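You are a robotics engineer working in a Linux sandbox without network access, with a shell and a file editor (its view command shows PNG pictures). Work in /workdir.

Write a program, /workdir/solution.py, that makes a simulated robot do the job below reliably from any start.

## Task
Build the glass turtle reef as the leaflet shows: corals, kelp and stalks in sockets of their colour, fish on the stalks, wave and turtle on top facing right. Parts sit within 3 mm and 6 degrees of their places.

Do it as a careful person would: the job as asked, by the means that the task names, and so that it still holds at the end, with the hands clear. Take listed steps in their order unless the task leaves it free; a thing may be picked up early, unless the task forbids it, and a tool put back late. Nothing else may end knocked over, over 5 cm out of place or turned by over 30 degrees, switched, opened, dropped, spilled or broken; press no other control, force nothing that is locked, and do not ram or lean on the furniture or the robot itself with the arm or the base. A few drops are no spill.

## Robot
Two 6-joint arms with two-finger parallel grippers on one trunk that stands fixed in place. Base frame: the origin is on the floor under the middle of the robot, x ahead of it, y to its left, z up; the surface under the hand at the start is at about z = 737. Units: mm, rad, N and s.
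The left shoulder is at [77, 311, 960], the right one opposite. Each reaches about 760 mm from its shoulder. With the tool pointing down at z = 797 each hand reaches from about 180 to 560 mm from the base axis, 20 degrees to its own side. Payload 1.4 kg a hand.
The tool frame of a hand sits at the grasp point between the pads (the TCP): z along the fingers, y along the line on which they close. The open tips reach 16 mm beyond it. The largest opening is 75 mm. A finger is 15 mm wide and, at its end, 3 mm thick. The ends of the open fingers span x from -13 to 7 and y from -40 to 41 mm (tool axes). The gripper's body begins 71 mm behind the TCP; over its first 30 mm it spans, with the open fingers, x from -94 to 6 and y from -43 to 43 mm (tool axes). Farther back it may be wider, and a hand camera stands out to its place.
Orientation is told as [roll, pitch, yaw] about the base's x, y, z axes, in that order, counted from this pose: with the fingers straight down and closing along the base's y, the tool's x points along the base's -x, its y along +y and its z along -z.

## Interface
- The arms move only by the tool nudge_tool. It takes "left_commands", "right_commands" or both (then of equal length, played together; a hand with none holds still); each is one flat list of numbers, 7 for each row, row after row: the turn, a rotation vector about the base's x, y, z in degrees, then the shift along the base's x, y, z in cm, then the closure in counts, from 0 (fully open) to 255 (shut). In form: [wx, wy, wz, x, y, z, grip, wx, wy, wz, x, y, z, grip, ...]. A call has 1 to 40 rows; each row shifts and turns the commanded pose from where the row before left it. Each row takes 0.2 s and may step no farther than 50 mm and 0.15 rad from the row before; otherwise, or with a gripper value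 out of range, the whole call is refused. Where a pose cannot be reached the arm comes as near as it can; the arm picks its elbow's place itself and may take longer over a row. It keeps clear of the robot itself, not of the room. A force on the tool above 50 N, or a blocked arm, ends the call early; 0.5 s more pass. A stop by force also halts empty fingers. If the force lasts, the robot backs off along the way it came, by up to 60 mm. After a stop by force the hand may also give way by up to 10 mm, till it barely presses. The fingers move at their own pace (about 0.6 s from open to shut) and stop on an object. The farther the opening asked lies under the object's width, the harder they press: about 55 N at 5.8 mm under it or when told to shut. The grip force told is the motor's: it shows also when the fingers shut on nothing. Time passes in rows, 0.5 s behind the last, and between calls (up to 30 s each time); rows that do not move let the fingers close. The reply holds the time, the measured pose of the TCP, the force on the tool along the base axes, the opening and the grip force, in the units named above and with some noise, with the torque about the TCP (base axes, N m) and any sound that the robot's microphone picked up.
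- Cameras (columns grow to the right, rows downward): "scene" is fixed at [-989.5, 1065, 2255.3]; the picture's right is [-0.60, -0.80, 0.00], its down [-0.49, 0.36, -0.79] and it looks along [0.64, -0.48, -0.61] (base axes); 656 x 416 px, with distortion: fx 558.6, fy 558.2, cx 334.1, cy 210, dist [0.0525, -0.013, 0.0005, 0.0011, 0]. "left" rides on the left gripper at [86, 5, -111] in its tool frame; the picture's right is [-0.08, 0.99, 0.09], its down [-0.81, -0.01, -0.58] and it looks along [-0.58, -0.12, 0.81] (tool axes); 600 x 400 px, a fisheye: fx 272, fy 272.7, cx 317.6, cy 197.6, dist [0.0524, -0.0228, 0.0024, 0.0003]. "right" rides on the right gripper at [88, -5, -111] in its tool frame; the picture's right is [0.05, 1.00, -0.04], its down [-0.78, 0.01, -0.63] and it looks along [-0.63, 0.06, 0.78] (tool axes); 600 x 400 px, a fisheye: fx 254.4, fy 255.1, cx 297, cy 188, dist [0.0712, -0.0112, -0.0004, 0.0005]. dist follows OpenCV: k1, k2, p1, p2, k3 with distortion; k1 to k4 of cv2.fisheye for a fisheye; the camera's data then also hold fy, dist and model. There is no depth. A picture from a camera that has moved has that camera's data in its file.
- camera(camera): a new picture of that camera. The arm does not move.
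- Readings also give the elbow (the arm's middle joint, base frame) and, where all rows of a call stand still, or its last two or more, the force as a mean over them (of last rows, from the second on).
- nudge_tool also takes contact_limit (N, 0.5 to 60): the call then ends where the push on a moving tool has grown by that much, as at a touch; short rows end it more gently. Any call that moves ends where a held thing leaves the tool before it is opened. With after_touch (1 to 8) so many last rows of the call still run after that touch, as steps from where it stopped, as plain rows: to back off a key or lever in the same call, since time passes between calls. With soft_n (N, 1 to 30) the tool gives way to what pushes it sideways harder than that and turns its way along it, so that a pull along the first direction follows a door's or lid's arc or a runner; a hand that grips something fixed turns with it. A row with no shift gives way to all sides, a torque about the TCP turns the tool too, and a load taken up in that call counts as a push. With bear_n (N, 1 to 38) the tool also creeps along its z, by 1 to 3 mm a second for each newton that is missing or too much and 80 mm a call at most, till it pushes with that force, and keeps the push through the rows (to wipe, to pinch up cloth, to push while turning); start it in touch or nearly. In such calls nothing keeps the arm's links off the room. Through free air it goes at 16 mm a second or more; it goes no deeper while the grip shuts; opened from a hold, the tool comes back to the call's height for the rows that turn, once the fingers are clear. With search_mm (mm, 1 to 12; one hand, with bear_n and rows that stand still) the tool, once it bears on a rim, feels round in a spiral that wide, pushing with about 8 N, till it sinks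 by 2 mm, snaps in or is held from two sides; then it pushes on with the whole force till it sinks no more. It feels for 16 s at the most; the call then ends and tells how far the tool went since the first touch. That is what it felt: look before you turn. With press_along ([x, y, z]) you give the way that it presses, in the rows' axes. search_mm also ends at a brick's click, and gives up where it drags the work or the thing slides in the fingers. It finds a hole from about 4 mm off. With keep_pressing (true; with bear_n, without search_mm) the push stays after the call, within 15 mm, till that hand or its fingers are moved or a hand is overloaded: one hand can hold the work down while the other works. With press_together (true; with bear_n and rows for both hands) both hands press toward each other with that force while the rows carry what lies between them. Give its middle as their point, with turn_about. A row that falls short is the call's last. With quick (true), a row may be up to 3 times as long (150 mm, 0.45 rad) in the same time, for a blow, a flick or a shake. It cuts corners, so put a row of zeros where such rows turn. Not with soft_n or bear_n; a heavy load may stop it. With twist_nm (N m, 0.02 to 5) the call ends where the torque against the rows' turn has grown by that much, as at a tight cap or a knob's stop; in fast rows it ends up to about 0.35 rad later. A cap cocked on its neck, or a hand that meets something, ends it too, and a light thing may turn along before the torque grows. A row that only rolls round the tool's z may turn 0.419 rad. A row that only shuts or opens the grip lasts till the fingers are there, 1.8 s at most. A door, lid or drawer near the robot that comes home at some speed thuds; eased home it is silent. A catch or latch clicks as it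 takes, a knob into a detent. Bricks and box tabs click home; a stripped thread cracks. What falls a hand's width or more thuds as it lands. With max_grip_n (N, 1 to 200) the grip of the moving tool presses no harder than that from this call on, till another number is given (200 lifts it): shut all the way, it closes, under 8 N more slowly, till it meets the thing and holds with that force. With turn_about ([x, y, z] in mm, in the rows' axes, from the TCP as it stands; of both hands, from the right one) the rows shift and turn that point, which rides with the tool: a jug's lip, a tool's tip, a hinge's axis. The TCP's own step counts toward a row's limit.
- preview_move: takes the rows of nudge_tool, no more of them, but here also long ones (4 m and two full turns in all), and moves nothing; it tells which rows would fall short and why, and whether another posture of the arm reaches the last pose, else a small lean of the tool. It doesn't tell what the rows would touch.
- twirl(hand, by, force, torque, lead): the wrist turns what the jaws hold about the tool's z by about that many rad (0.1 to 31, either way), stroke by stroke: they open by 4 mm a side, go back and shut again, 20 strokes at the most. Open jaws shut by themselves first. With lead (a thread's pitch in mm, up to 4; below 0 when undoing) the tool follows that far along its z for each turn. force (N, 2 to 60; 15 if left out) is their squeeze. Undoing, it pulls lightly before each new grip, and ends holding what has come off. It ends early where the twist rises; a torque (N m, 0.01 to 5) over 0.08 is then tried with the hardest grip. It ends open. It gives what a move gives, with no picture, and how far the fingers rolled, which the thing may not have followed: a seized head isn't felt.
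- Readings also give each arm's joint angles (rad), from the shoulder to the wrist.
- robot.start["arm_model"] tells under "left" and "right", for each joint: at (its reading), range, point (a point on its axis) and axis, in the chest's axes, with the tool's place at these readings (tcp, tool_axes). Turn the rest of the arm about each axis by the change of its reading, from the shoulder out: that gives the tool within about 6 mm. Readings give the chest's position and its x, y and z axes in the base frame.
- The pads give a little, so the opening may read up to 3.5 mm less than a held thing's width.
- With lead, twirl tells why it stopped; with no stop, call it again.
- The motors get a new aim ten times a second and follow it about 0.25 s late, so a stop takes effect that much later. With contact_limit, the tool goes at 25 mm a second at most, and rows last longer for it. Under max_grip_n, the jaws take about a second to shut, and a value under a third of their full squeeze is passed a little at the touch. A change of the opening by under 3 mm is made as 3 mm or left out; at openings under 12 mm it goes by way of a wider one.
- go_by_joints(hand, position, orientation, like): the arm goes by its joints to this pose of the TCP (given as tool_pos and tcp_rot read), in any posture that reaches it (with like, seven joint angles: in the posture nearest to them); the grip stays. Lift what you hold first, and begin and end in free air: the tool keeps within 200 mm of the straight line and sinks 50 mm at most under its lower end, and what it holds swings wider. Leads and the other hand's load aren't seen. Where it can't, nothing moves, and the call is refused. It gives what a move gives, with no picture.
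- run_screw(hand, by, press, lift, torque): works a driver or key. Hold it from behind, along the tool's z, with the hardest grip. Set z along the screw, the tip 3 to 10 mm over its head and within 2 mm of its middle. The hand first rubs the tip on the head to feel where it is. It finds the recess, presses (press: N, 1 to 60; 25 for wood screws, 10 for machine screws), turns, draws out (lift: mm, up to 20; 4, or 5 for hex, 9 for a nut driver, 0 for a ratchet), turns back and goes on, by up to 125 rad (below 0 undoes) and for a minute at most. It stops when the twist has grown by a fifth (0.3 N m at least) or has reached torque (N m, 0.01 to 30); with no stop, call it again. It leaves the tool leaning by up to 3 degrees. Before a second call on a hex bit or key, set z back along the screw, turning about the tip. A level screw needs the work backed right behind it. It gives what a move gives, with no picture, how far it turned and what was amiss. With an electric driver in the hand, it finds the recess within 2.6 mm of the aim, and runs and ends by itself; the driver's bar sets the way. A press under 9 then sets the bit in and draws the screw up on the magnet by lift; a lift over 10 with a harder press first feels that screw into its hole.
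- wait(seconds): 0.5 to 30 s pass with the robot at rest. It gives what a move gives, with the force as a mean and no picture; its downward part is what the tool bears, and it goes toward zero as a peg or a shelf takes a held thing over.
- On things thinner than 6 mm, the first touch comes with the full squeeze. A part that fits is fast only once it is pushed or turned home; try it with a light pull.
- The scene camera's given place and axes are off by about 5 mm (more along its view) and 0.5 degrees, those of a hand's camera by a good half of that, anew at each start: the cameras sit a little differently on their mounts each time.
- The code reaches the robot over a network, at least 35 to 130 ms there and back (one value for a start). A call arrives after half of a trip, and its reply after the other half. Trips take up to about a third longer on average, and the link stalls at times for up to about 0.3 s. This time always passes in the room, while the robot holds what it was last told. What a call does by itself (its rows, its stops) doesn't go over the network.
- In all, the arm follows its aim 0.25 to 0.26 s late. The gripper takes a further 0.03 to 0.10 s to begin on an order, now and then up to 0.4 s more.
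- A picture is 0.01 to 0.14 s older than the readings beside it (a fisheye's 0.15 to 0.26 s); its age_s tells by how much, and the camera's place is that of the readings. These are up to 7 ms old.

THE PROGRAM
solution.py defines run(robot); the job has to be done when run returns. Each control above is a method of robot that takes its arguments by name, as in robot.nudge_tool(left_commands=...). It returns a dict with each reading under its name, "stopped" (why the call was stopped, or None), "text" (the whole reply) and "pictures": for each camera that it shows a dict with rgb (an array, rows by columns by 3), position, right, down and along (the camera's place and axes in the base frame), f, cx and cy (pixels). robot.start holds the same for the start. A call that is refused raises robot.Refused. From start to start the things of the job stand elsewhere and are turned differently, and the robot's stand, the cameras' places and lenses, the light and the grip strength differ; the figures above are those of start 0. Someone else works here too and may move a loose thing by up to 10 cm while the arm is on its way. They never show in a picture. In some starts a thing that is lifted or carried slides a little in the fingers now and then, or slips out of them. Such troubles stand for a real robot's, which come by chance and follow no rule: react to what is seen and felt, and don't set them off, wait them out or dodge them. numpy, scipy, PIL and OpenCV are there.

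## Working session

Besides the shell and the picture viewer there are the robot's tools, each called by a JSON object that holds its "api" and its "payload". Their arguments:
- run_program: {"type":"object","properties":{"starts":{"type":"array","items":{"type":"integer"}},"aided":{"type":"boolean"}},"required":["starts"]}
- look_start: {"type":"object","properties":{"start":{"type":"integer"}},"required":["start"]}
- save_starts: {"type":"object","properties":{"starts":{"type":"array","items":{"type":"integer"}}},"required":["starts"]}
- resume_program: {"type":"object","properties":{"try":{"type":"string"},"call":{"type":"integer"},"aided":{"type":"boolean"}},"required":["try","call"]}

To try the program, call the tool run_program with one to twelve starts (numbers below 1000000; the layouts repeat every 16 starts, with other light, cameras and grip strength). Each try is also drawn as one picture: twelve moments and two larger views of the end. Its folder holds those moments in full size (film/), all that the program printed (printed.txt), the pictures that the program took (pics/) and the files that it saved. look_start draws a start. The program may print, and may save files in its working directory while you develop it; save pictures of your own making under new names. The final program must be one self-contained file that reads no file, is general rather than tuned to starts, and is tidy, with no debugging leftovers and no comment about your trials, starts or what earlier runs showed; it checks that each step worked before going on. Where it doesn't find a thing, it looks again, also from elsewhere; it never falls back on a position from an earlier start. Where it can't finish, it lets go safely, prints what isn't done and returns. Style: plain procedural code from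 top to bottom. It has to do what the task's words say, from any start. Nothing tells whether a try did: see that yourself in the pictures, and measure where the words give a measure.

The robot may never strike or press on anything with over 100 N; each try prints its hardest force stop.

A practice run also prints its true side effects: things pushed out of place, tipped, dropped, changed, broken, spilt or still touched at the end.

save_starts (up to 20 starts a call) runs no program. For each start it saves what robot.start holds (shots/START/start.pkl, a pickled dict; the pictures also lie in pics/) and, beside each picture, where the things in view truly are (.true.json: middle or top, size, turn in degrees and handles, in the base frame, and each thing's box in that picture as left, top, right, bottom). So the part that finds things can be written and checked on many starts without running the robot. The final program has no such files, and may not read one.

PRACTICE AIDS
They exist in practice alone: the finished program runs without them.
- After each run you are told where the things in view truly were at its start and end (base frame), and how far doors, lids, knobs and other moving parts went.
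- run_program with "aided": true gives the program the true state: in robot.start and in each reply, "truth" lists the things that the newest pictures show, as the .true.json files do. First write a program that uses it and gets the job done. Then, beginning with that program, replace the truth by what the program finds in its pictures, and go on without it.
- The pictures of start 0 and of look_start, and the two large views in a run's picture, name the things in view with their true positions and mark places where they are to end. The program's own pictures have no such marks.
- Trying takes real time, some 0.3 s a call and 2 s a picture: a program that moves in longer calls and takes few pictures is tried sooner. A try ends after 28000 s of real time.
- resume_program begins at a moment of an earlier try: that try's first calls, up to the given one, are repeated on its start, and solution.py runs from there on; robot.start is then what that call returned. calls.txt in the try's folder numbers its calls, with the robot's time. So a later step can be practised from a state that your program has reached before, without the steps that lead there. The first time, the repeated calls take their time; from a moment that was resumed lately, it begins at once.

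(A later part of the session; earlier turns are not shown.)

{"api": "run_program", "payload": {"starts": [172,173,174,175,176,180,181,182,184,185,186,187]}}

```text
start 172: the program ran to its end; ended at 1594 s after 986 calls; force stops 0; side effects: none; picture: runs/027_start172/film.png
truly, at the start (base frame, mm): brain coral middle [561.0, 283.0, 778.0], turned -17.0 degrees; anemone middle [474.0, 367.0, 780.0], turned 32.0 degrees; tube sponge middle [420.0, 304.0, 782.0], turned 146.0 degrees; fish stalk middle [587.0, -155.0, 788.0], turned -151.0 degrees; staghorn coral middle [485.0, 318.0, 783.0], turned -171.0 degrees; kelp frond middle [431.0, 255.0, 793.0], turned -148.0 degrees; tube sponge middle [577.0, -106.0, 782.0], turned -106.0 degrees; fish stalk middle [566.0, -56.0, 788.0], turned -171.0 degrees; staghorn coral middle [496.0, 268.0, 783.0], turned 92.0 degrees; kelp frond middle [522.0, -169.0, 793.0], turned -30.0 degrees; tube sponge middle [409.0, 353.0, 782.0], turned 13.0 degrees; fish stalk middle [482.0, -75.0, 785.0], turned 16.0 degrees; staghorn coral middle [539.0, 381.0, 783.0], turned 79.0 degrees; anemone middle [631.0, -43.0, 780.0], turned -152.0 degrees; brain coral middle [652.0, -141.0, 778.0], turned 15.0 degrees; little fish middle [342.0, 326.0, 774.0], turned -88.0 degrees
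truly, at the end (base frame, mm): brain coral middle [479.0, 78.0, 780.0], turned -169.0 degrees; anemone middle [494.0, 48.0, 782.0], turned -120.0 degrees; tube sponge middle [541.0, 199.0, 784.0], turned 25.0 degrees; fish stalk middle [509.0, 197.0, 791.0], turned -111.0 degrees; staghorn coral middle [484.0, 175.0, 785.0], turned -126.0 degrees; kelp frond middle [595.0, 55.0, 795.0], turned -147.0 degrees; tube sponge middle [517.0, 24.0, 784.0], turned -30.0 degrees; staghorn coral middle [578.0, 27.0, 785.0], turned 151.0 degrees; kelp frond middle [568.0, 180.0, 795.0], turned -33.0 degrees; tube sponge middle [601.0, 88.0, 784.0], turned 17.0 degrees; fish stalk middle [597.0, 121.0, 791.0], turned -51.0 degrees; staghorn coral middle [587.0, 152.0, 785.0], turned 123.0 degrees; anemone middle [473.0, 144.0, 782.0], turned -152.0 degrees; brain coral middle [472.0, 111.0, 780.0], turned 76.0 degrees; little fish middle [511.0, 198.0, 826.0], turned -166.0 degrees; little fish middle [545.0, 13.0, 826.0], turned 13.0 degrees
The reef is built.

start 173: the program ran to its end; ended at 3442 s after 2109 calls; force stops 0; side effects: none; picture: runs/027_start173/film.png
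truly, at the start (base frame, mm): brain coral middle [365.0, -241.0, 786.0], turned 16.0 degrees; anemone middle [461.0, 211.0, 788.0], turned -102.0 degrees; tube sponge middle [326.0, 199.0, 790.0], turned -4.0 degrees; fish stalk middle [432.0, -235.0, 796.0], turned 166.0 degrees; staghorn coral middle [452.0, 314.0, 791.0], turned 12.0 degrees; kelp frond middle [394.0, 205.0, 802.0], turned -112.0 degrees; tube sponge middle [317.0, 302.0, 790.0], turned -28.0 degrees; fish stalk middle [423.0, -132.0, 796.0], turned 137.0 degrees; staghorn coral middle [384.0, 308.0, 791.0], turned -119.0 degrees; kelp frond middle [491.0, -127.0, 802.0], turned 5.0 degrees; tube sponge middle [428.0, -184.0, 790.0], turned -70.0 degrees; fish stalk middle [332.0, -132.0, 794.0], turned 82.0 degrees; staghorn coral middle [500.0, -229.0, 791.0], turned 108.0 degrees; anemone middle [389.0, 256.0, 788.0], turned 138.0 degrees; brain coral middle [321.0, 251.0, 786.0], turned -156.0 degrees; little fish middle [246.0, 283.0, 782.0], turned -85.0 degrees
truly, at the end (base frame, mm): brain coral middle [353.0, 14.0, 788.0], turned 91.0 degrees; anemone middle [355.0, 82.0, 790.0], turned 109.0 degrees; tube sponge middle [477.0, 10.0, 792.0], turned 28.0 degrees; staghorn coral middle [471.0, 76.0, 793.0], turned -136.0 degrees; kelp frond middle [456.0, 107.0, 804.0], turned -172.0 degrees; tube sponge middle [430.0, 128.0, 792.0], turned -150.0 degrees; fish stalk middle [397.0, 132.0, 799.0], turned -163.0 degrees; staghorn coral middle [370.0, 112.0, 793.0], turned -74.0 degrees; kelp frond middle [468.0, -23.0, 804.0], turned 5.0 degrees; tube sponge middle [384.0, -45.0, 792.0], turned -130.0 degrees; fish stalk middle [478.0, 42.0, 799.0], turned 98.0 degrees; staghorn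 coral middle [446.0, -50.0, 793.0], turned -10.0 degrees; anemone middle [365.0, -18.0, 790.0], turned -11.0 degrees; brain coral middle [350.0, 48.0, 788.0], turned 113.0 degrees; little fish middle [479.0, 35.0, 834.0], turned 94.0 degrees; little fish middle [400.0, 132.0, 835.0], turned -175.0 degrees
Not done, or not seen in place: wave, turtle

start 174: the program ran to its end; ended at 1968 s after 1212 calls; force stops 0; side effects: none; picture: runs/027_start174/film.png
truly, at the start (base frame, mm): brain coral middle [357.0, 156.0, 773.0], turned -96.0 degrees; anemone middle [489.0, 95.0, 776.0], turned 140.0 degrees; tube sponge middle [464.0, -245.0, 778.0], turned -11.0 degrees; fish stalk middle [389.0, -363.0, 781.0], turned -115.0 degrees; staghorn coral middle [496.0, 198.0, 779.0], turned -137.0 degrees; kelp frond middle [393.0, -292.0, 789.0], turned 118.0 degrees; tube sponge middle [421.0, 99.0, 778.0], turned 148.0 degrees; fish stalk middle [396.0, -240.0, 784.0], turned 25.0 degrees; staghorn coral middle [321.0, -338.0, 779.0], turned 4.0 degrees; kelp frond middle [353.0, 105.0, 789.0], turned -47.0 degrees; tube sponge middle [361.0, 207.0, 778.0], turned -117.0 degrees; fish stalk middle [306.0, -247.0, 781.0], turned -47.0 degrees; staghorn coral middle [457.0, -348.0, 779.0], turned 104.0 degrees; anemone middle [425.0, 151.0, 776.0], turned -79.0 degrees; brain coral middle [429.0, 202.0, 773.0], turned -98.0 degrees; little fish middle [287.0, 200.0, 770.0], turned -94.0 degrees
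truly, at the end (base frame, mm): brain coral middle [352.0, -49.0, 775.0], turned 173.0 degrees; anemone middle [362.0, -17.0, 778.0], turned -9.0 degrees; tube sponge middle [471.0, -108.0, 780.0], turned -159.0 degrees; fish stalk middle [398.0, -166.0, 787.0], turned 165.0 degrees; staghorn coral middle [381.0, 11.0, 781.0], turned -137.0 degrees; kelp frond middle [456.0, -139.0, 791.0], turned 179.0 degrees; tube sponge middle [371.0, -147.0, 780.0], turned 89.0 degrees; fish stalk middle [478.0, -75.0, 787.0], turned -21.0 degrees; staghorn coral middle [476.0, -41.0, 781.0], turned 140.0 degrees; kelp frond middle [466.0, -8.0, 791.0], turned -123.0 degrees; tube sponge middle [444.0, 18.0, 780.0], turned 122.0 degrees; fish stalk middle [412.0, 26.0, 787.0], turned 30.0 degrees; staghorn coral middle [432.0, -162.0, 781.0], turned -18.0 degrees; anemone middle [356.0, -117.0, 778.0], turned -32.0 degrees; brain coral middle [349.0, -84.0, 775.0], turned -173.0 degrees; little fish middle [415.0, 26.0, 822.0], turned 176.0 degrees
The reef is built.

start 175: the program ran to its end; ended at 1888 s after 1194 calls; force stops 0; side effects: none; picture: runs/027_start175/film.png
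truly, at the start (base frame, mm): brain coral middle [436.0, 367.0, 773.0], turned -38.0 degrees; anemone middle [500.0, 423.0, 775.0], turned -21.0 degrees; tube sponge middle [439.0, 316.0, 777.0], turned 29.0 degrees; fish stalk middle [537.0, -120.0, 783.0], turned -167.0 degrees; staghorn coral middle [598.0, -13.0, 778.0], turned 177.0 degrees; kelp frond middle [470.0, -125.0, 788.0], turned 146.0 degrees; tube sponge middle [432.0, 419.0, 777.0], turned 116.0 degrees; fish stalk middle [530.0, -18.0, 783.0], turned -69.0 degrees; staghorn coral middle [503.0, 372.0, 778.0], turned -112.0 degrees; kelp frond middle [534.0, -69.0, 788.0], turned -107.0 degrees; tube sponge middle [567.0, 428.0, 777.0], turned 109.0 degrees; fish stalk middle [463.0, -22.0, 783.0], turned -75.0 degrees; staghorn coral middle [605.0, -115.0, 778.0], turned -99.0 degrees; anemone middle [574.0, 325.0, 775.0], turned 148.0 degrees; brain coral middle [507.0, 320.0, 773.0], turned 24.0 degrees; little fish middle [360.0, 401.0, 769.0], turned -86.0 degrees
truly, at the end (base frame, mm): brain coral middle [460.0, 165.0, 775.0], turned 32.0 degrees; anemone middle [466.0, 198.0, 777.0], turned -139.0 degrees; tube sponge middle [586.0, 122.0, 779.0], turned -61.0 degrees; fish stalk middle [509.0, 247.0, 786.0], turned 148.0 degrees; staghorn coral middle [481.0, 228.0, 780.0], turned -94.0 degrees; kelp frond middle [575.0, 90.0, 790.0], turned 173.0 degrees; tube sponge middle [542.0, 242.0, 779.0], turned -110.0 degrees; staghorn coral middle [581.0, 189.0, 780.0], turned -80.0 degrees; kelp frond middle [567.0, 220.0, 790.0], turned -122.0 degrees; tube sponge middle [492.0, 70.0, 779.0], turned -42.0 degrees; staghorn coral middle [554.0, 64.0, 780.0], turned -104.0 degrees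; anemone middle [472.0, 98.0, 777.0], turned -1.0 degrees; brain coral middle [462.0, 130.0, 775.0], turned 99.0 degrees; little fish middle [519.0, 55.0, 821.0], turned 3.0 degrees; little fish middle [512.0, 247.0, 821.0], turned -176.0 degrees; little fish middle [588.0, 153.0, 821.0], turned 95.0 degrees
The reef is built.

start 176: the program ran to its end; ended at 1430 s after 904 calls; force stops 0; side effects: none; picture: runs/027_start176/film.png
truly, at the start (base frame, mm): brain coral middle [543.0, 255.0, 775.0], turned 19.0 degrees; anemone middle [455.0, 339.0, 777.0], turned 86.0 degrees; tube sponge middle [618.0, -72.0, 779.0], turned -102.0 degrees; fish stalk middle [575.0, -186.0, 785.0], turned -113.0 degrees; staghorn coral middle [510.0, -201.0, 780.0], turned 2.0 degrees; kelp frond middle [400.0, 275.0, 791.0], turned -88.0 degrees; tube sponge middle [477.0, 240.0, 779.0], turned -75.0 degrees; fish stalk middle [536.0, -64.0, 782.0], turned 141.0 degrees; staghorn coral middle [640.0, -171.0, 780.0], turned 16.0 degrees; kelp frond middle [412.0, 225.0, 791.0], turned -92.0 degrees; tube sponge middle [389.0, 324.0, 779.0], turned 180.0 degrees; fish stalk middle [478.0, -77.0, 782.0], turned -108.0 degrees; staghorn coral middle [564.0, -137.0, 780.0], turned -42.0 degrees; anemone middle [466.0, 290.0, 777.0], turned 79.0 degrees; brain coral middle [520.0, 354.0, 775.0], turned -88.0 degrees; little fish middle [322.0, 296.0, 771.0], turned -77.0 degrees
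truly, at the end (base frame, mm): brain coral middle [463.0, 47.0, 777.0], turned -58.0 degrees; anemone middle [478.0, 17.0, 779.0], turned -63.0 degrees; tube sponge middle [501.0, -7.0, 781.0], turned -26.0 degrees; staghorn coral middle [571.0, 123.0, 782.0], turned 4.0 degrees; kelp frond middle [552.0, 151.0, 793.0], turned 122.0 degrees; tube sponge middle [585.0, 59.0, 781.0], turned 164.0 degrees; fish stalk middle [491.0, 168.0, 788.0], turned 158.0 degrees; staghorn coral middle [466.0, 145.0, 782.0], turned 77.0 degrees; kelp frond middle [579.0, 25.0, 793.0], turned -82.0 degrees; tube sponge middle [524.0, 169.0, 781.0], turned -47.0 degrees; fish stalk middle [582.0, 92.0, 788.0], turned -151.0 degrees; staghorn coral middle [563.0, -4.0, 782.0], turned -43.0 degrees; anemone middle [456.0, 114.0, 779.0], turned -40.0 degrees; brain coral middle [456.0, 80.0, 777.0], turned 120.0 degrees; little fish middle [494.0, 169.0, 823.0], turned -168.0 degrees; little fish middle [529.0, -18.0, 823.0], turned 13.0 degrees
The reef is built.

start 180: the program ran to its end; ended at 1760 s after 983 calls; force stops 0; side effects: none; picture: runs/027_start180/film.png
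truly, at the start (base frame, mm): brain coral middle [524.0, 370.0, 769.0], turned -140.0 degrees; anemone middle [507.0, 468.0, 772.0], turned -20.0 degrees; tube sponge middle [581.0, 49.0, 773.0], turned -25.0 degrees; fish stalk middle [533.0, -60.0, 780.0], turned -120.0 degrees; staghorn coral middle [452.0, 408.0, 774.0], turned -110.0 degrees; kelp frond middle [387.0, 397.0, 785.0], turned 93.0 degrees; tube sponge middle [460.0, 359.0, 773.0], turned -24.0 degrees; fish stalk middle [516.0, 38.0, 780.0], turned 149.0 degrees; staghorn coral middle [525.0, -11.0, 774.0], turned 150.0 degrees; kelp frond middle [443.0, 457.0, 785.0], turned -103.0 degrees; tube sponge middle [469.0, -71.0, 773.0], turned -7.0 degrees; fish stalk middle [452.0, 48.0, 777.0], turned -100.0 degrees; staghorn coral middle [396.0, 348.0, 774.0], turned -110.0 degrees; anemone middle [379.0, 445.0, 772.0], turned -119.0 degrees; brain coral middle [597.0, -48.0, 769.0], turned -94.0 degrees; little fish middle [312.0, 421.0, 766.0], turned -80.0 degrees
truly, at the end (base frame, mm): brain coral middle [437.0, 172.0, 771.0], turned -155.0 degrees; anemone middle [450.0, 143.0, 773.0], turned -20.0 degrees; tube sponge middle [472.0, 118.0, 775.0], turned -38.0 degrees; staghorn coral middle [531.0, 119.0, 776.0], turned -110.0 degrees; kelp frond middle [527.0, 269.0, 786.0], turned 33.0 degrees; tube sponge middle [556.0, 178.0, 775.0], turned -21.0 degrees; fish stalk middle [500.0, 107.0, 782.0], turned 155.0 degrees; staghorn coral middle [445.0, 268.0, 776.0], turned -160.0 degrees; kelp frond middle [549.0, 145.0, 786.0], turned -67.0 degrees; tube sponge middle [502.0, 288.0, 775.0], turned -7.0 degrees; fish stalk middle [554.0, 210.0, 782.0], turned -105.0 degrees; staghorn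 coral middle [545.0, 241.0, 776.0], turned 129.0 degrees; anemone middle [433.0, 238.0, 773.0], turned 85.0 degrees; brain coral middle [431.0, 205.0, 771.0], turned -80.0 degrees; little fish middle [555.0, 206.0, 816.0], turned 102.0 degrees; little fish middle [497.0, 107.0, 816.0], turned 9.0 degrees
The reef is built.

start 181: the program ran to its end; ended at 1603 s after 936 calls; force stops 0; side effects: none; picture: runs/027_start181/film.png
truly, at the start (base frame, mm): brain coral middle [509.0, 112.0, 776.0], turned 125.0 degrees; anemone middle [550.0, 0.0, 778.0], turned 89.0 degrees; tube sponge middle [423.0, 30.0, 780.0], turned -114.0 degrees; fish stalk middle [391.0, -401.0, 786.0], turned -39.0 degrees; staghorn coral middle [477.0, -319.0, 781.0], turned -30.0 degrees; kelp frond middle [455.0, -415.0, 791.0], turned 94.0 degrees; tube sponge middle [327.0, -386.0, 780.0], turned 135.0 degrees; fish stalk middle [413.0, -304.0, 786.0], turned 59.0 degrees; staghorn coral middle [486.0, 15.0, 781.0], turned 67.0 degrees; kelp frond middle [497.0, 63.0, 791.0], turned 123.0 degrees; tube sponge middle [402.0, -353.0, 780.0], turned -119.0 degrees; fish stalk middle [349.0, -289.0, 786.0], turned 131.0 degrees; staghorn coral middle [445.0, 126.0, 781.0], turned -173.0 degrees; anemone middle [572.0, 97.0, 778.0], turned -41.0 degrees; brain coral middle [434.0, 78.0, 776.0], turned 129.0 degrees; little fish middle [374.0, 130.0, 773.0], turned -103.0 degrees
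truly, at the end (base frame, mm): brain coral middle [392.0, -149.0, 778.0], turned 49.0 degrees; anemone middle [392.0, -181.0, 780.0], turned 29.0 degrees; tube sponge middle [504.0, -189.0, 782.0], turned 21.0 degrees; fish stalk middle [515.0, -159.0, 789.0], turned -109.0 degrees; staghorn coral middle [518.0, -127.0, 783.0], turned 30.0 degrees; kelp frond middle [485.0, -217.0, 793.0], turned 111.0 degrees; tube sponge middle [402.0, -211.0, 782.0], turned 45.0 degrees; fish stalk middle [467.0, -54.0, 789.0], turned 68.0 degrees; staghorn coral middle [458.0, -235.0, 783.0], turned 65.0 degrees; kelp frond middle [513.0, -94.0, 793.0], turned 78.0 degrees; tube sponge middle [496.0, -66.0, 782.0], turned 178.0 degrees; fish stalk middle [425.0, -234.0, 789.0], turned 133.0 degrees; staghorn coral middle [436.0, -63.0, 783.0], turned -99.0 degrees; anemone middle [414.0, -87.0, 780.0], turned -40.0 degrees; brain coral middle [399.0, -116.0, 778.0], turned 23.0 degrees; little fish middle [421.0, -233.0, 823.0], turned -12.0 degrees
The reef is built.

start 182: the program ran to its end; ended at 1635 s after 1000 calls; force stops 0; side effects: none; picture: runs/027_start182/film.png
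truly, at the start (base frame, mm): brain coral middle [523.0, 110.0, 769.0], turned 65.0 degrees; anemone middle [459.0, 122.0, 771.0], turned -122.0 degrees; tube sponge middle [377.0, 37.0, 773.0], turned -145.0 degrees; fish stalk middle [364.0, -390.0, 779.0], turned 23.0 degrees; staghorn coral middle [300.0, -379.0, 774.0], turned -80.0 degrees; kelp frond middle [395.0, 134.0, 784.0], turned 79.0 degrees; tube sponge middle [441.0, 25.0, 773.0], turned 169.0 degrees; fish stalk middle [394.0, -277.0, 776.0], turned 101.0 degrees; staghorn coral middle [445.0, -306.0, 774.0], turned 148.0 degrees; kelp frond middle [386.0, 86.0, 784.0], turned 63.0 degrees; tube sponge middle [372.0, -343.0, 773.0], turned 146.0 degrees; fish stalk middle [318.0, -282.0, 779.0], turned -46.0 degrees; staghorn coral middle [505.0, 14.0, 774.0], turned -119.0 degrees; anemone middle [427.0, -402.0, 771.0], turned 0.0 degrees; brain coral middle [450.0, 74.0, 769.0], turned -94.0 degrees; little fish middle [324.0, 135.0, 765.0], turned -101.0 degrees
truly, at the end (base frame, mm): brain coral middle [354.0, -141.0, 771.0], turned -10.0 degrees; anemone middle [373.0, -79.0, 773.0], turned 120.0 degrees; tube sponge middle [467.0, -177.0, 775.0], turned -11.0 degrees; fish stalk middle [477.0, -146.0, 782.0], turned 106.0 degrees; staghorn coral middle [423.0, -224.0, 776.0], turned -82.0 degrees; kelp frond middle [473.0, -83.0, 786.0], turned 170.0 degrees; tube sponge middle [367.0, -202.0, 775.0], turned 111.0 degrees; fish stalk middle [425.0, -43.0, 782.0], turned 91.0 degrees; staghorn coral middle [479.0, -115.0, 776.0], turned 177.0 degrees; kelp frond middle [449.0, -205.0, 786.0], turned 123.0 degrees; tube sponge middle [455.0, -56.0, 775.0], turned -109.0 degrees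; fish stalk middle [391.0, -224.0, 782.0], turned -50.0 degrees; staghorn coral middle [395.0, -55.0, 776.0], turned -148.0 degrees; anemone middle [356.0, -174.0, 773.0], turned -119.0 degrees; brain coral middle [360.0, -108.0, 771.0], turned 161.0 degrees; little fish middle [389.0, -224.0, 815.0], turned -9.0 degrees
The reef is built.

start 184: the program ran to its end; ended at 1558 s after 961 calls; force stops 0; side effects: none; picture: runs/027_start184/film.png
truly, at the start (base frame, mm): brain coral middle [435.0, -325.0, 783.0], turned -108.0 degrees; anemone middle [626.0, 86.0, 785.0], turned 17.0 degrees; tube sponge middle [581.0, -244.0, 787.0], turned 162.0 degrees; fish stalk middle [501.0, -334.0, 793.0], turned 173.0 degrees; staghorn coral middle [567.0, -343.0, 788.0], turned -89.0 degrees; kelp frond middle [560.0, 95.0, 798.0], turned 44.0 degrees; tube sponge middle [508.0, 205.0, 787.0], turned -109.0 degrees; fish stalk middle [524.0, -211.0, 790.0], turned 165.0 degrees; staghorn coral middle [494.0, 105.0, 788.0], turned 6.0 degrees; kelp frond middle [501.0, 155.0, 798.0], turned 52.0 degrees; tube sponge middle [574.0, 196.0, 787.0], turned -169.0 degrees; fish stalk middle [438.0, -201.0, 790.0], turned 77.0 degrees; staghorn coral middle [508.0, -285.0, 788.0], turned 85.0 degrees; anemone middle [640.0, 186.0, 785.0], turned -145.0 degrees; brain coral middle [567.0, 146.0, 783.0], turned -176.0 degrees; little fish middle [436.0, 202.0, 779.0], turned -98.0 degrees
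truly, at the end (base frame, mm): brain coral middle [480.0, -79.0, 784.0], turned -5.0 degrees; anemone middle [497.0, -14.0, 787.0], turned 33.0 degrees; tube sponge middle [596.0, -110.0, 788.0], turned 162.0 degrees; fish stalk middle [605.0, -79.0, 796.0], turned -117.0 degrees; staghorn coral middle [555.0, -161.0, 789.0], turned -60.0 degrees; kelp frond middle [580.0, -139.0, 800.0], turned 60.0 degrees; tube sponge middle [578.0, 14.0, 788.0], turned -140.0 degrees; fish stalk middle [548.0, 24.0, 796.0], turned -177.0 degrees; staghorn coral middle [606.0, -45.0, 789.0], turned -24.0 degrees; kelp frond middle [597.0, -13.0, 800.0], turned -9.0 degrees; tube sponge middle [496.0, -141.0, 788.0], turned 132.0 degrees; fish stalk middle [521.0, -162.0, 796.0], turned -42.0 degrees; staghorn coral middle [517.0, 11.0, 789.0], turned 146.0 degrees; anemone middle [483.0, -112.0, 787.0], turned 171.0 degrees; brain coral middle [484.0, -45.0, 784.0], turned 110.0 degrees; little fish middle [551.0, 24.0, 830.0], turned 171.0 degrees
The reef is built.

start 185: the program ran to its end; ended at 1371 s after 784 calls; force stops 0; side effects: none; picture: runs/027_start185/film.png
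truly, at the start (base frame, mm): brain coral middle [484.0, -139.0, 785.0], turned -105.0 degrees; anemone middle [347.0, 333.0, 787.0], turned 107.0 degrees; tube sponge middle [346.0, 382.0, 789.0], turned 5.0 degrees; fish stalk middle [418.0, -140.0, 795.0], turned -40.0 degrees; staghorn coral middle [412.0, 383.0, 790.0], turned 50.0 degrees; kelp frond middle [353.0, -141.0, 800.0], turned 25.0 degrees; tube sponge middle [478.0, 285.0, 789.0], turned 163.0 degrees; fish stalk middle [417.0, -41.0, 795.0], turned 124.0 degrees; staghorn coral middle [348.0, 284.0, 790.0], turned -108.0 degrees; kelp frond middle [418.0, -91.0, 800.0], turned 165.0 degrees; tube sponge middle [413.0, 284.0, 789.0], turned -159.0 degrees; fish stalk middle [352.0, -42.0, 795.0], turned -131.0 degrees; staghorn coral middle [482.0, -41.0, 790.0], turned 112.0 degrees; anemone middle [412.0, 334.0, 787.0], turned -106.0 degrees; brain coral middle [477.0, 384.0, 785.0], turned 122.0 degrees; little fish middle [277.0, 369.0, 782.0], turned -89.0 degrees
truly, at the end (base frame, mm): brain coral middle [359.0, 137.0, 787.0], turned -31.0 degrees; anemone middle [367.0, 169.0, 789.0], turned -16.0 degrees; tube sponge middle [385.0, 45.0, 791.0], turned -55.0 degrees; fish stalk middle [412.0, 29.0, 798.0], turned -101.0 degrees; staghorn coral middle [444.0, 35.0, 792.0], turned 108.0 degrees; kelp frond middle [466.0, 59.0, 802.0], turned 178.0 degrees; tube sponge middle [477.0, 90.0, 791.0], turned 163.0 degrees; fish stalk middle [411.0, 213.0, 798.0], turned 123.0 degrees; staghorn coral middle [477.0, 154.0, 792.0], turned 102.0 degrees; kelp frond middle [465.0, 185.0, 802.0], turned 104.0 degrees; tube sponge middle [443.0, 208.0, 791.0], turned 81.0 degrees; fish stalk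 middle [481.0, 122.0, 798.0], turned 138.0 degrees; staghorn coral middle [383.0, 197.0, 792.0], turned -128.0 degrees; anemone middle [368.0, 73.0, 789.0], turned 135.0 degrees; brain coral middle [360.0, 104.0, 787.0], turned 121.0 degrees; little fish middle [481.0, 120.0, 832.0], turned 92.0 degrees
The reef is built.

start 186: the program ran to its end; ended at 1906 s after 1180 calls; force stops 0; side effects: none; picture: runs/027_start186/film.png
truly, at the start (base frame, mm): brain coral middle [477.0, -278.0, 773.0], turned 28.0 degrees; anemone middle [617.0, -277.0, 776.0], turned -176.0 degrees; tube sponge middle [616.0, -172.0, 778.0], turned 169.0 degrees; fish stalk middle [547.0, -278.0, 784.0], turned -41.0 degrees; staghorn coral middle [474.0, 177.0, 779.0], turned -50.0 degrees; kelp frond middle [613.0, 284.0, 790.0], turned -18.0 degrees; tube sponge middle [613.0, 178.0, 778.0], turned -156.0 degrees; fish stalk middle [553.0, -148.0, 781.0], turned 17.0 degrees; staghorn coral middle [473.0, 230.0, 779.0], turned -135.0 degrees; kelp frond middle [543.0, 177.0, 790.0], turned -132.0 degrees; tube sponge middle [546.0, -225.0, 778.0], turned -56.0 degrees; fish stalk middle [476.0, -173.0, 784.0], turned -124.0 degrees; staghorn coral middle [473.0, 283.0, 779.0], turned -152.0 degrees; anemone middle [543.0, 283.0, 776.0], turned -57.0 degrees; brain coral middle [543.0, 230.0, 773.0], turned -87.0 degrees; little fish middle [398.0, 269.0, 770.0], turned -90.0 degrees
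truly, at the end (base frame, mm): brain coral middle [486.0, -16.0, 775.0], turned 103.0 degrees; anemone middle [495.0, -49.0, 778.0], turned -175.0 degrees; tube sponge middle [613.0, -30.0, 780.0], turned 174.0 degrees; fish stalk middle [542.0, -96.0, 787.0], turned -32.0 degrees; staghorn coral middle [577.0, -89.0, 781.0], turned -112.0 degrees; kelp frond middle [598.0, 71.0, 792.0], turned -62.0 degrees; tube sponge middle [513.0, -78.0, 780.0], turned 144.0 degrees; fish stalk middle [617.0, 5.0, 787.0], turned 33.0 degrees; staghorn coral middle [612.0, 39.0, 781.0], turned -164.0 degrees; kelp frond middle [600.0, -63.0, 792.0], turned -131.0 degrees; tube sponge middle [574.0, 95.0, 780.0], turned -53.0 degrees; staghorn coral middle [511.0, 83.0, 781.0], turned -123.0 degrees; anemone middle [493.0, 54.0, 778.0], turned 61.0 degrees; brain coral middle [485.0, 20.0, 775.0], turned -177.0 degrees; little fish middle [537.0, -96.0, 823.0], turned 2.0 degrees; little fish middle [543.0, 102.0, 824.0], turned -180.0 degrees
The reef is built.

start 187: the program ran to its end; ended at 1865 s after 1075 calls; force stops 0; side effects: none; picture: runs/027_start187/film.png
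truly, at the start (base frame, mm): brain coral middle [354.0, 212.0, 787.0], turned 118.0 degrees; anemone middle [488.0, 166.0, 789.0], turned 23.0 degrees; tube sponge middle [419.0, 264.0, 791.0], turned -170.0 degrees; fish stalk middle [435.0, -264.0, 797.0], turned 179.0 degrees; staghorn coral middle [498.0, -163.0, 792.0], turned -177.0 degrees; kelp frond middle [353.0, 262.0, 802.0], turned 9.0 degrees; tube sponge middle [422.0, 164.0, 791.0], turned 160.0 degrees; fish stalk middle [446.0, -142.0, 794.0], turned 115.0 degrees; staghorn coral middle [420.0, 214.0, 792.0], turned -67.0 degrees; kelp frond middle [433.0, -215.0, 802.0], turned 37.0 degrees; tube sponge middle [356.0, 162.0, 791.0], turned 58.0 degrees; fish stalk middle [366.0, -167.0, 797.0], turned -67.0 degrees; staghorn coral middle [484.0, 266.0, 792.0], turned -107.0 degrees; anemone middle [501.0, -262.0, 789.0], turned -48.0 degrees; brain coral middle [369.0, -266.0, 787.0], turned 97.0 degrees; little fish middle [283.0, 247.0, 783.0], turned -88.0 degrees
truly, at the end (base frame, mm): brain coral middle [370.0, 14.0, 789.0], turned 29.0 degrees; anemone middle [381.0, -51.0, 791.0], turned 159.0 degrees; tube sponge middle [398.0, -78.0, 793.0], turned 130.0 degrees; fish stalk middle [494.0, 1.0, 800.0], turned -90.0 degrees; staghorn coral middle [458.0, -87.0, 793.0], turned 32.0 degrees; kelp frond middle [476.0, 64.0, 804.0], turned -50.0 degrees; tube sponge middle [453.0, 87.0, 793.0], turned 41.0 degrees; fish stalk middle [421.0, 92.0, 800.0], turned 171.0 degrees; staghorn coral middle [489.0, 34.0, 793.0], turned 156.0 degrees; kelp frond middle [480.0, -63.0, 804.0], turned 98.0 degrees; tube sponge middle [492.0, -31.0, 793.0], turned 58.0 degrees; staghorn coral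 middle [393.0, 74.0, 793.0], turned -106.0 degrees; anemone middle [378.0, 46.0, 791.0], turned -169.0 degrees; brain coral middle [371.0, -19.0, 789.0], turned 173.0 degrees; little fish middle [424.0, 92.0, 834.0], turned -179.0 degrees; little fish middle [424.0, -94.0, 834.0], turned 2.0 degrees
The reef is built.
```

```bash
cd /workdir && ls && wc -l src/*.py && dev/st runs/027_*
```

```text
dev
pics
runs
shots
solution.py
src
start0
tmp
   172 src/a_geom.py
    68 src/b_kit.py
   125 src/b_parts.py
   124 src/c_state.py
   204 src/d_see.py
   417 src/e_find.py
    88 src/f_move.py
   240 src/g_plan.py
   102 src/h_survey.py
   181 src/i_grip.py
   228 src/j_handle.py
   152 src/z_run.py
  2101 total
027_start172 0anem@0:SSTrrrH1 . . . . . . . 8spon@324:TrrH1 . . . 12stal@494:cTH1 . . 15fish@607:TH1TH1 16fish@678:TH2THrTH . 18wave@870:STrH1 .  real 2101 s cpu 118 s
027_start173 0anem@0:(X)x4SSTH1 . . . . 5stag@228:TrH1 . 7spon@301:TrH1 8spon@340:TrH1 9spon@376:TrH1 . . . . . 15fish@596:TrrH1(TH)x5TrHTHTHTrHTHTrHTHTrHTHTHcc(TH)x7=FAIL 15fish@1394:THTH 16fish@1456:TH1TH 17fish@1542:TH1TH 18wave@1618:STXDSSIccSSsS=FAIL 18wave@1807:(S)x5=FAIL 18wave@1905:sSSs=FAIL 18wave@2006:SSsS=FAIL  real 4996 s cpu 295 s
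027_start174 0anem@0:SSSTH1 . . . 4stag@164:TrH1 . . 7spon@270:T(r)x4H1 8spon@310:TrrH1 . 10stal@382:TH2 . . . . 15fish@590:TH1(TH)x5TrrH 16fish@814:TH1THTH 17fish@926:TH3TH 18wave@1017:rrSTHTHTH1 19turt@1113:TXDSTH1  real 2849 s cpu 164 s
027_start175 0anem@0:STH1 1anem@68:TrrH1 . . . . 6stag@246:TrrH1 7spon@303:rTH1 8spon@343:TrrH1 . . . 12stal@494:cTHH1 . . 15fish@624:TrH1TH1THTHTH . 17fish@844:TH1XTHTHTHX 18wave@985:STHHTH1 . 17fish@1103:TH  real 2592 s cpu 159 s
027_start176 0anem@0:SSSTrH1 . . . . . . . . . . . . . . 15fish@609:TH1TH1 . . 18wave@774:STHTH1 .  real 1838 s cpu 103 s
027_start180 0anem@0:SSTH1 . . . 4stag@180:TrH1 . 6stag@251:T(r)x5H1 . . . . . 12stal@482:TH2 13kelp@525:TrrrH1 . 15fish@598:TH4 . 17fish@707:ISTHTH1XTH1TH . 19turt@915:TrrH1  real 2323 s cpu 148 s
027_start181 0anem@0:STH1 . . 3brai@133:TrH1 4stag@165:TrrH1 . 6stag@237:TrH1 . . 9spon@348:TrrrH1 . . . . . 15fish@560:TrrrH1 16fish@609:TH1TH . 18wave@728:(r)x9STXDSSTHTHTHH1 .  real 2074 s cpu 171 s
027_start182 0anem@0:SSTH1 1anem@63:TrrH1 . 3brai@140:TrH1 4stag@171:TrH1 . 6stag@241:T(r)x4H1 7spon@280:TrH1 8spon@319:TrH1 9spon@359:TrH1 10stal@390:TrH1 . 12stal@463:STH1 . 14kelp@546:TrH1 15fish@581:TrrH1THTH . 17fish@733:TH1THTH 18wave@846:STHTHTH1 .  real 2280 s cpu 148 s
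027_start184 0anem@0:SSSTH1 . 2brai@106:T(r)x6H1 . . 5stag@211:TrH1 . . . . . 11stal@421:rTH1 . . . 15fish@586:TrrrH1TH1 16fish@669:TH1THTH . 18wave@832:(r)x7STHH1 .  real 2082 s cpu 151 s
027_start185 0anem@0:STrrrH1 . . . 4stag@165:TrrH1 . . 7spon@269:TrH1 8spon@304:TrrH1 9spon@341:TrH1 10stal@379:TrrH1 . . 13kelp@481:TrrH1 . 15fish@551:TrrH1 . . 18wave@674:STH1 19turt@722:TrrrH1  real 1883 s cpu 144 s
027_start186 0anem@0:SSTH1 1anem@64:T(r)x6H1 . . . . . . . . 10stal@387:TH2 . . . . 15fish@586:TH1TH7rH2TH1 16fish@804:TH1THTH 17fish@916:T(r)x5H1TH1TH 18wave@1036:STHTH1 .  real 2794 s cpu 162 s
027_start187 0anem@0:SSTH1 . . 3brai@136:TrH1 4stag@174:T(r)x4H1 . . . 8spon@324:T(r)x4H1 9spon@360:rTH1 . 11stal@431:TrrH1 . . . 15fish@587:rtccSTH7XH1TH1 16fish@771:TH1THTH . 18wave@919:STHTHTH1 .  real 2363 s cpu 189 s
```

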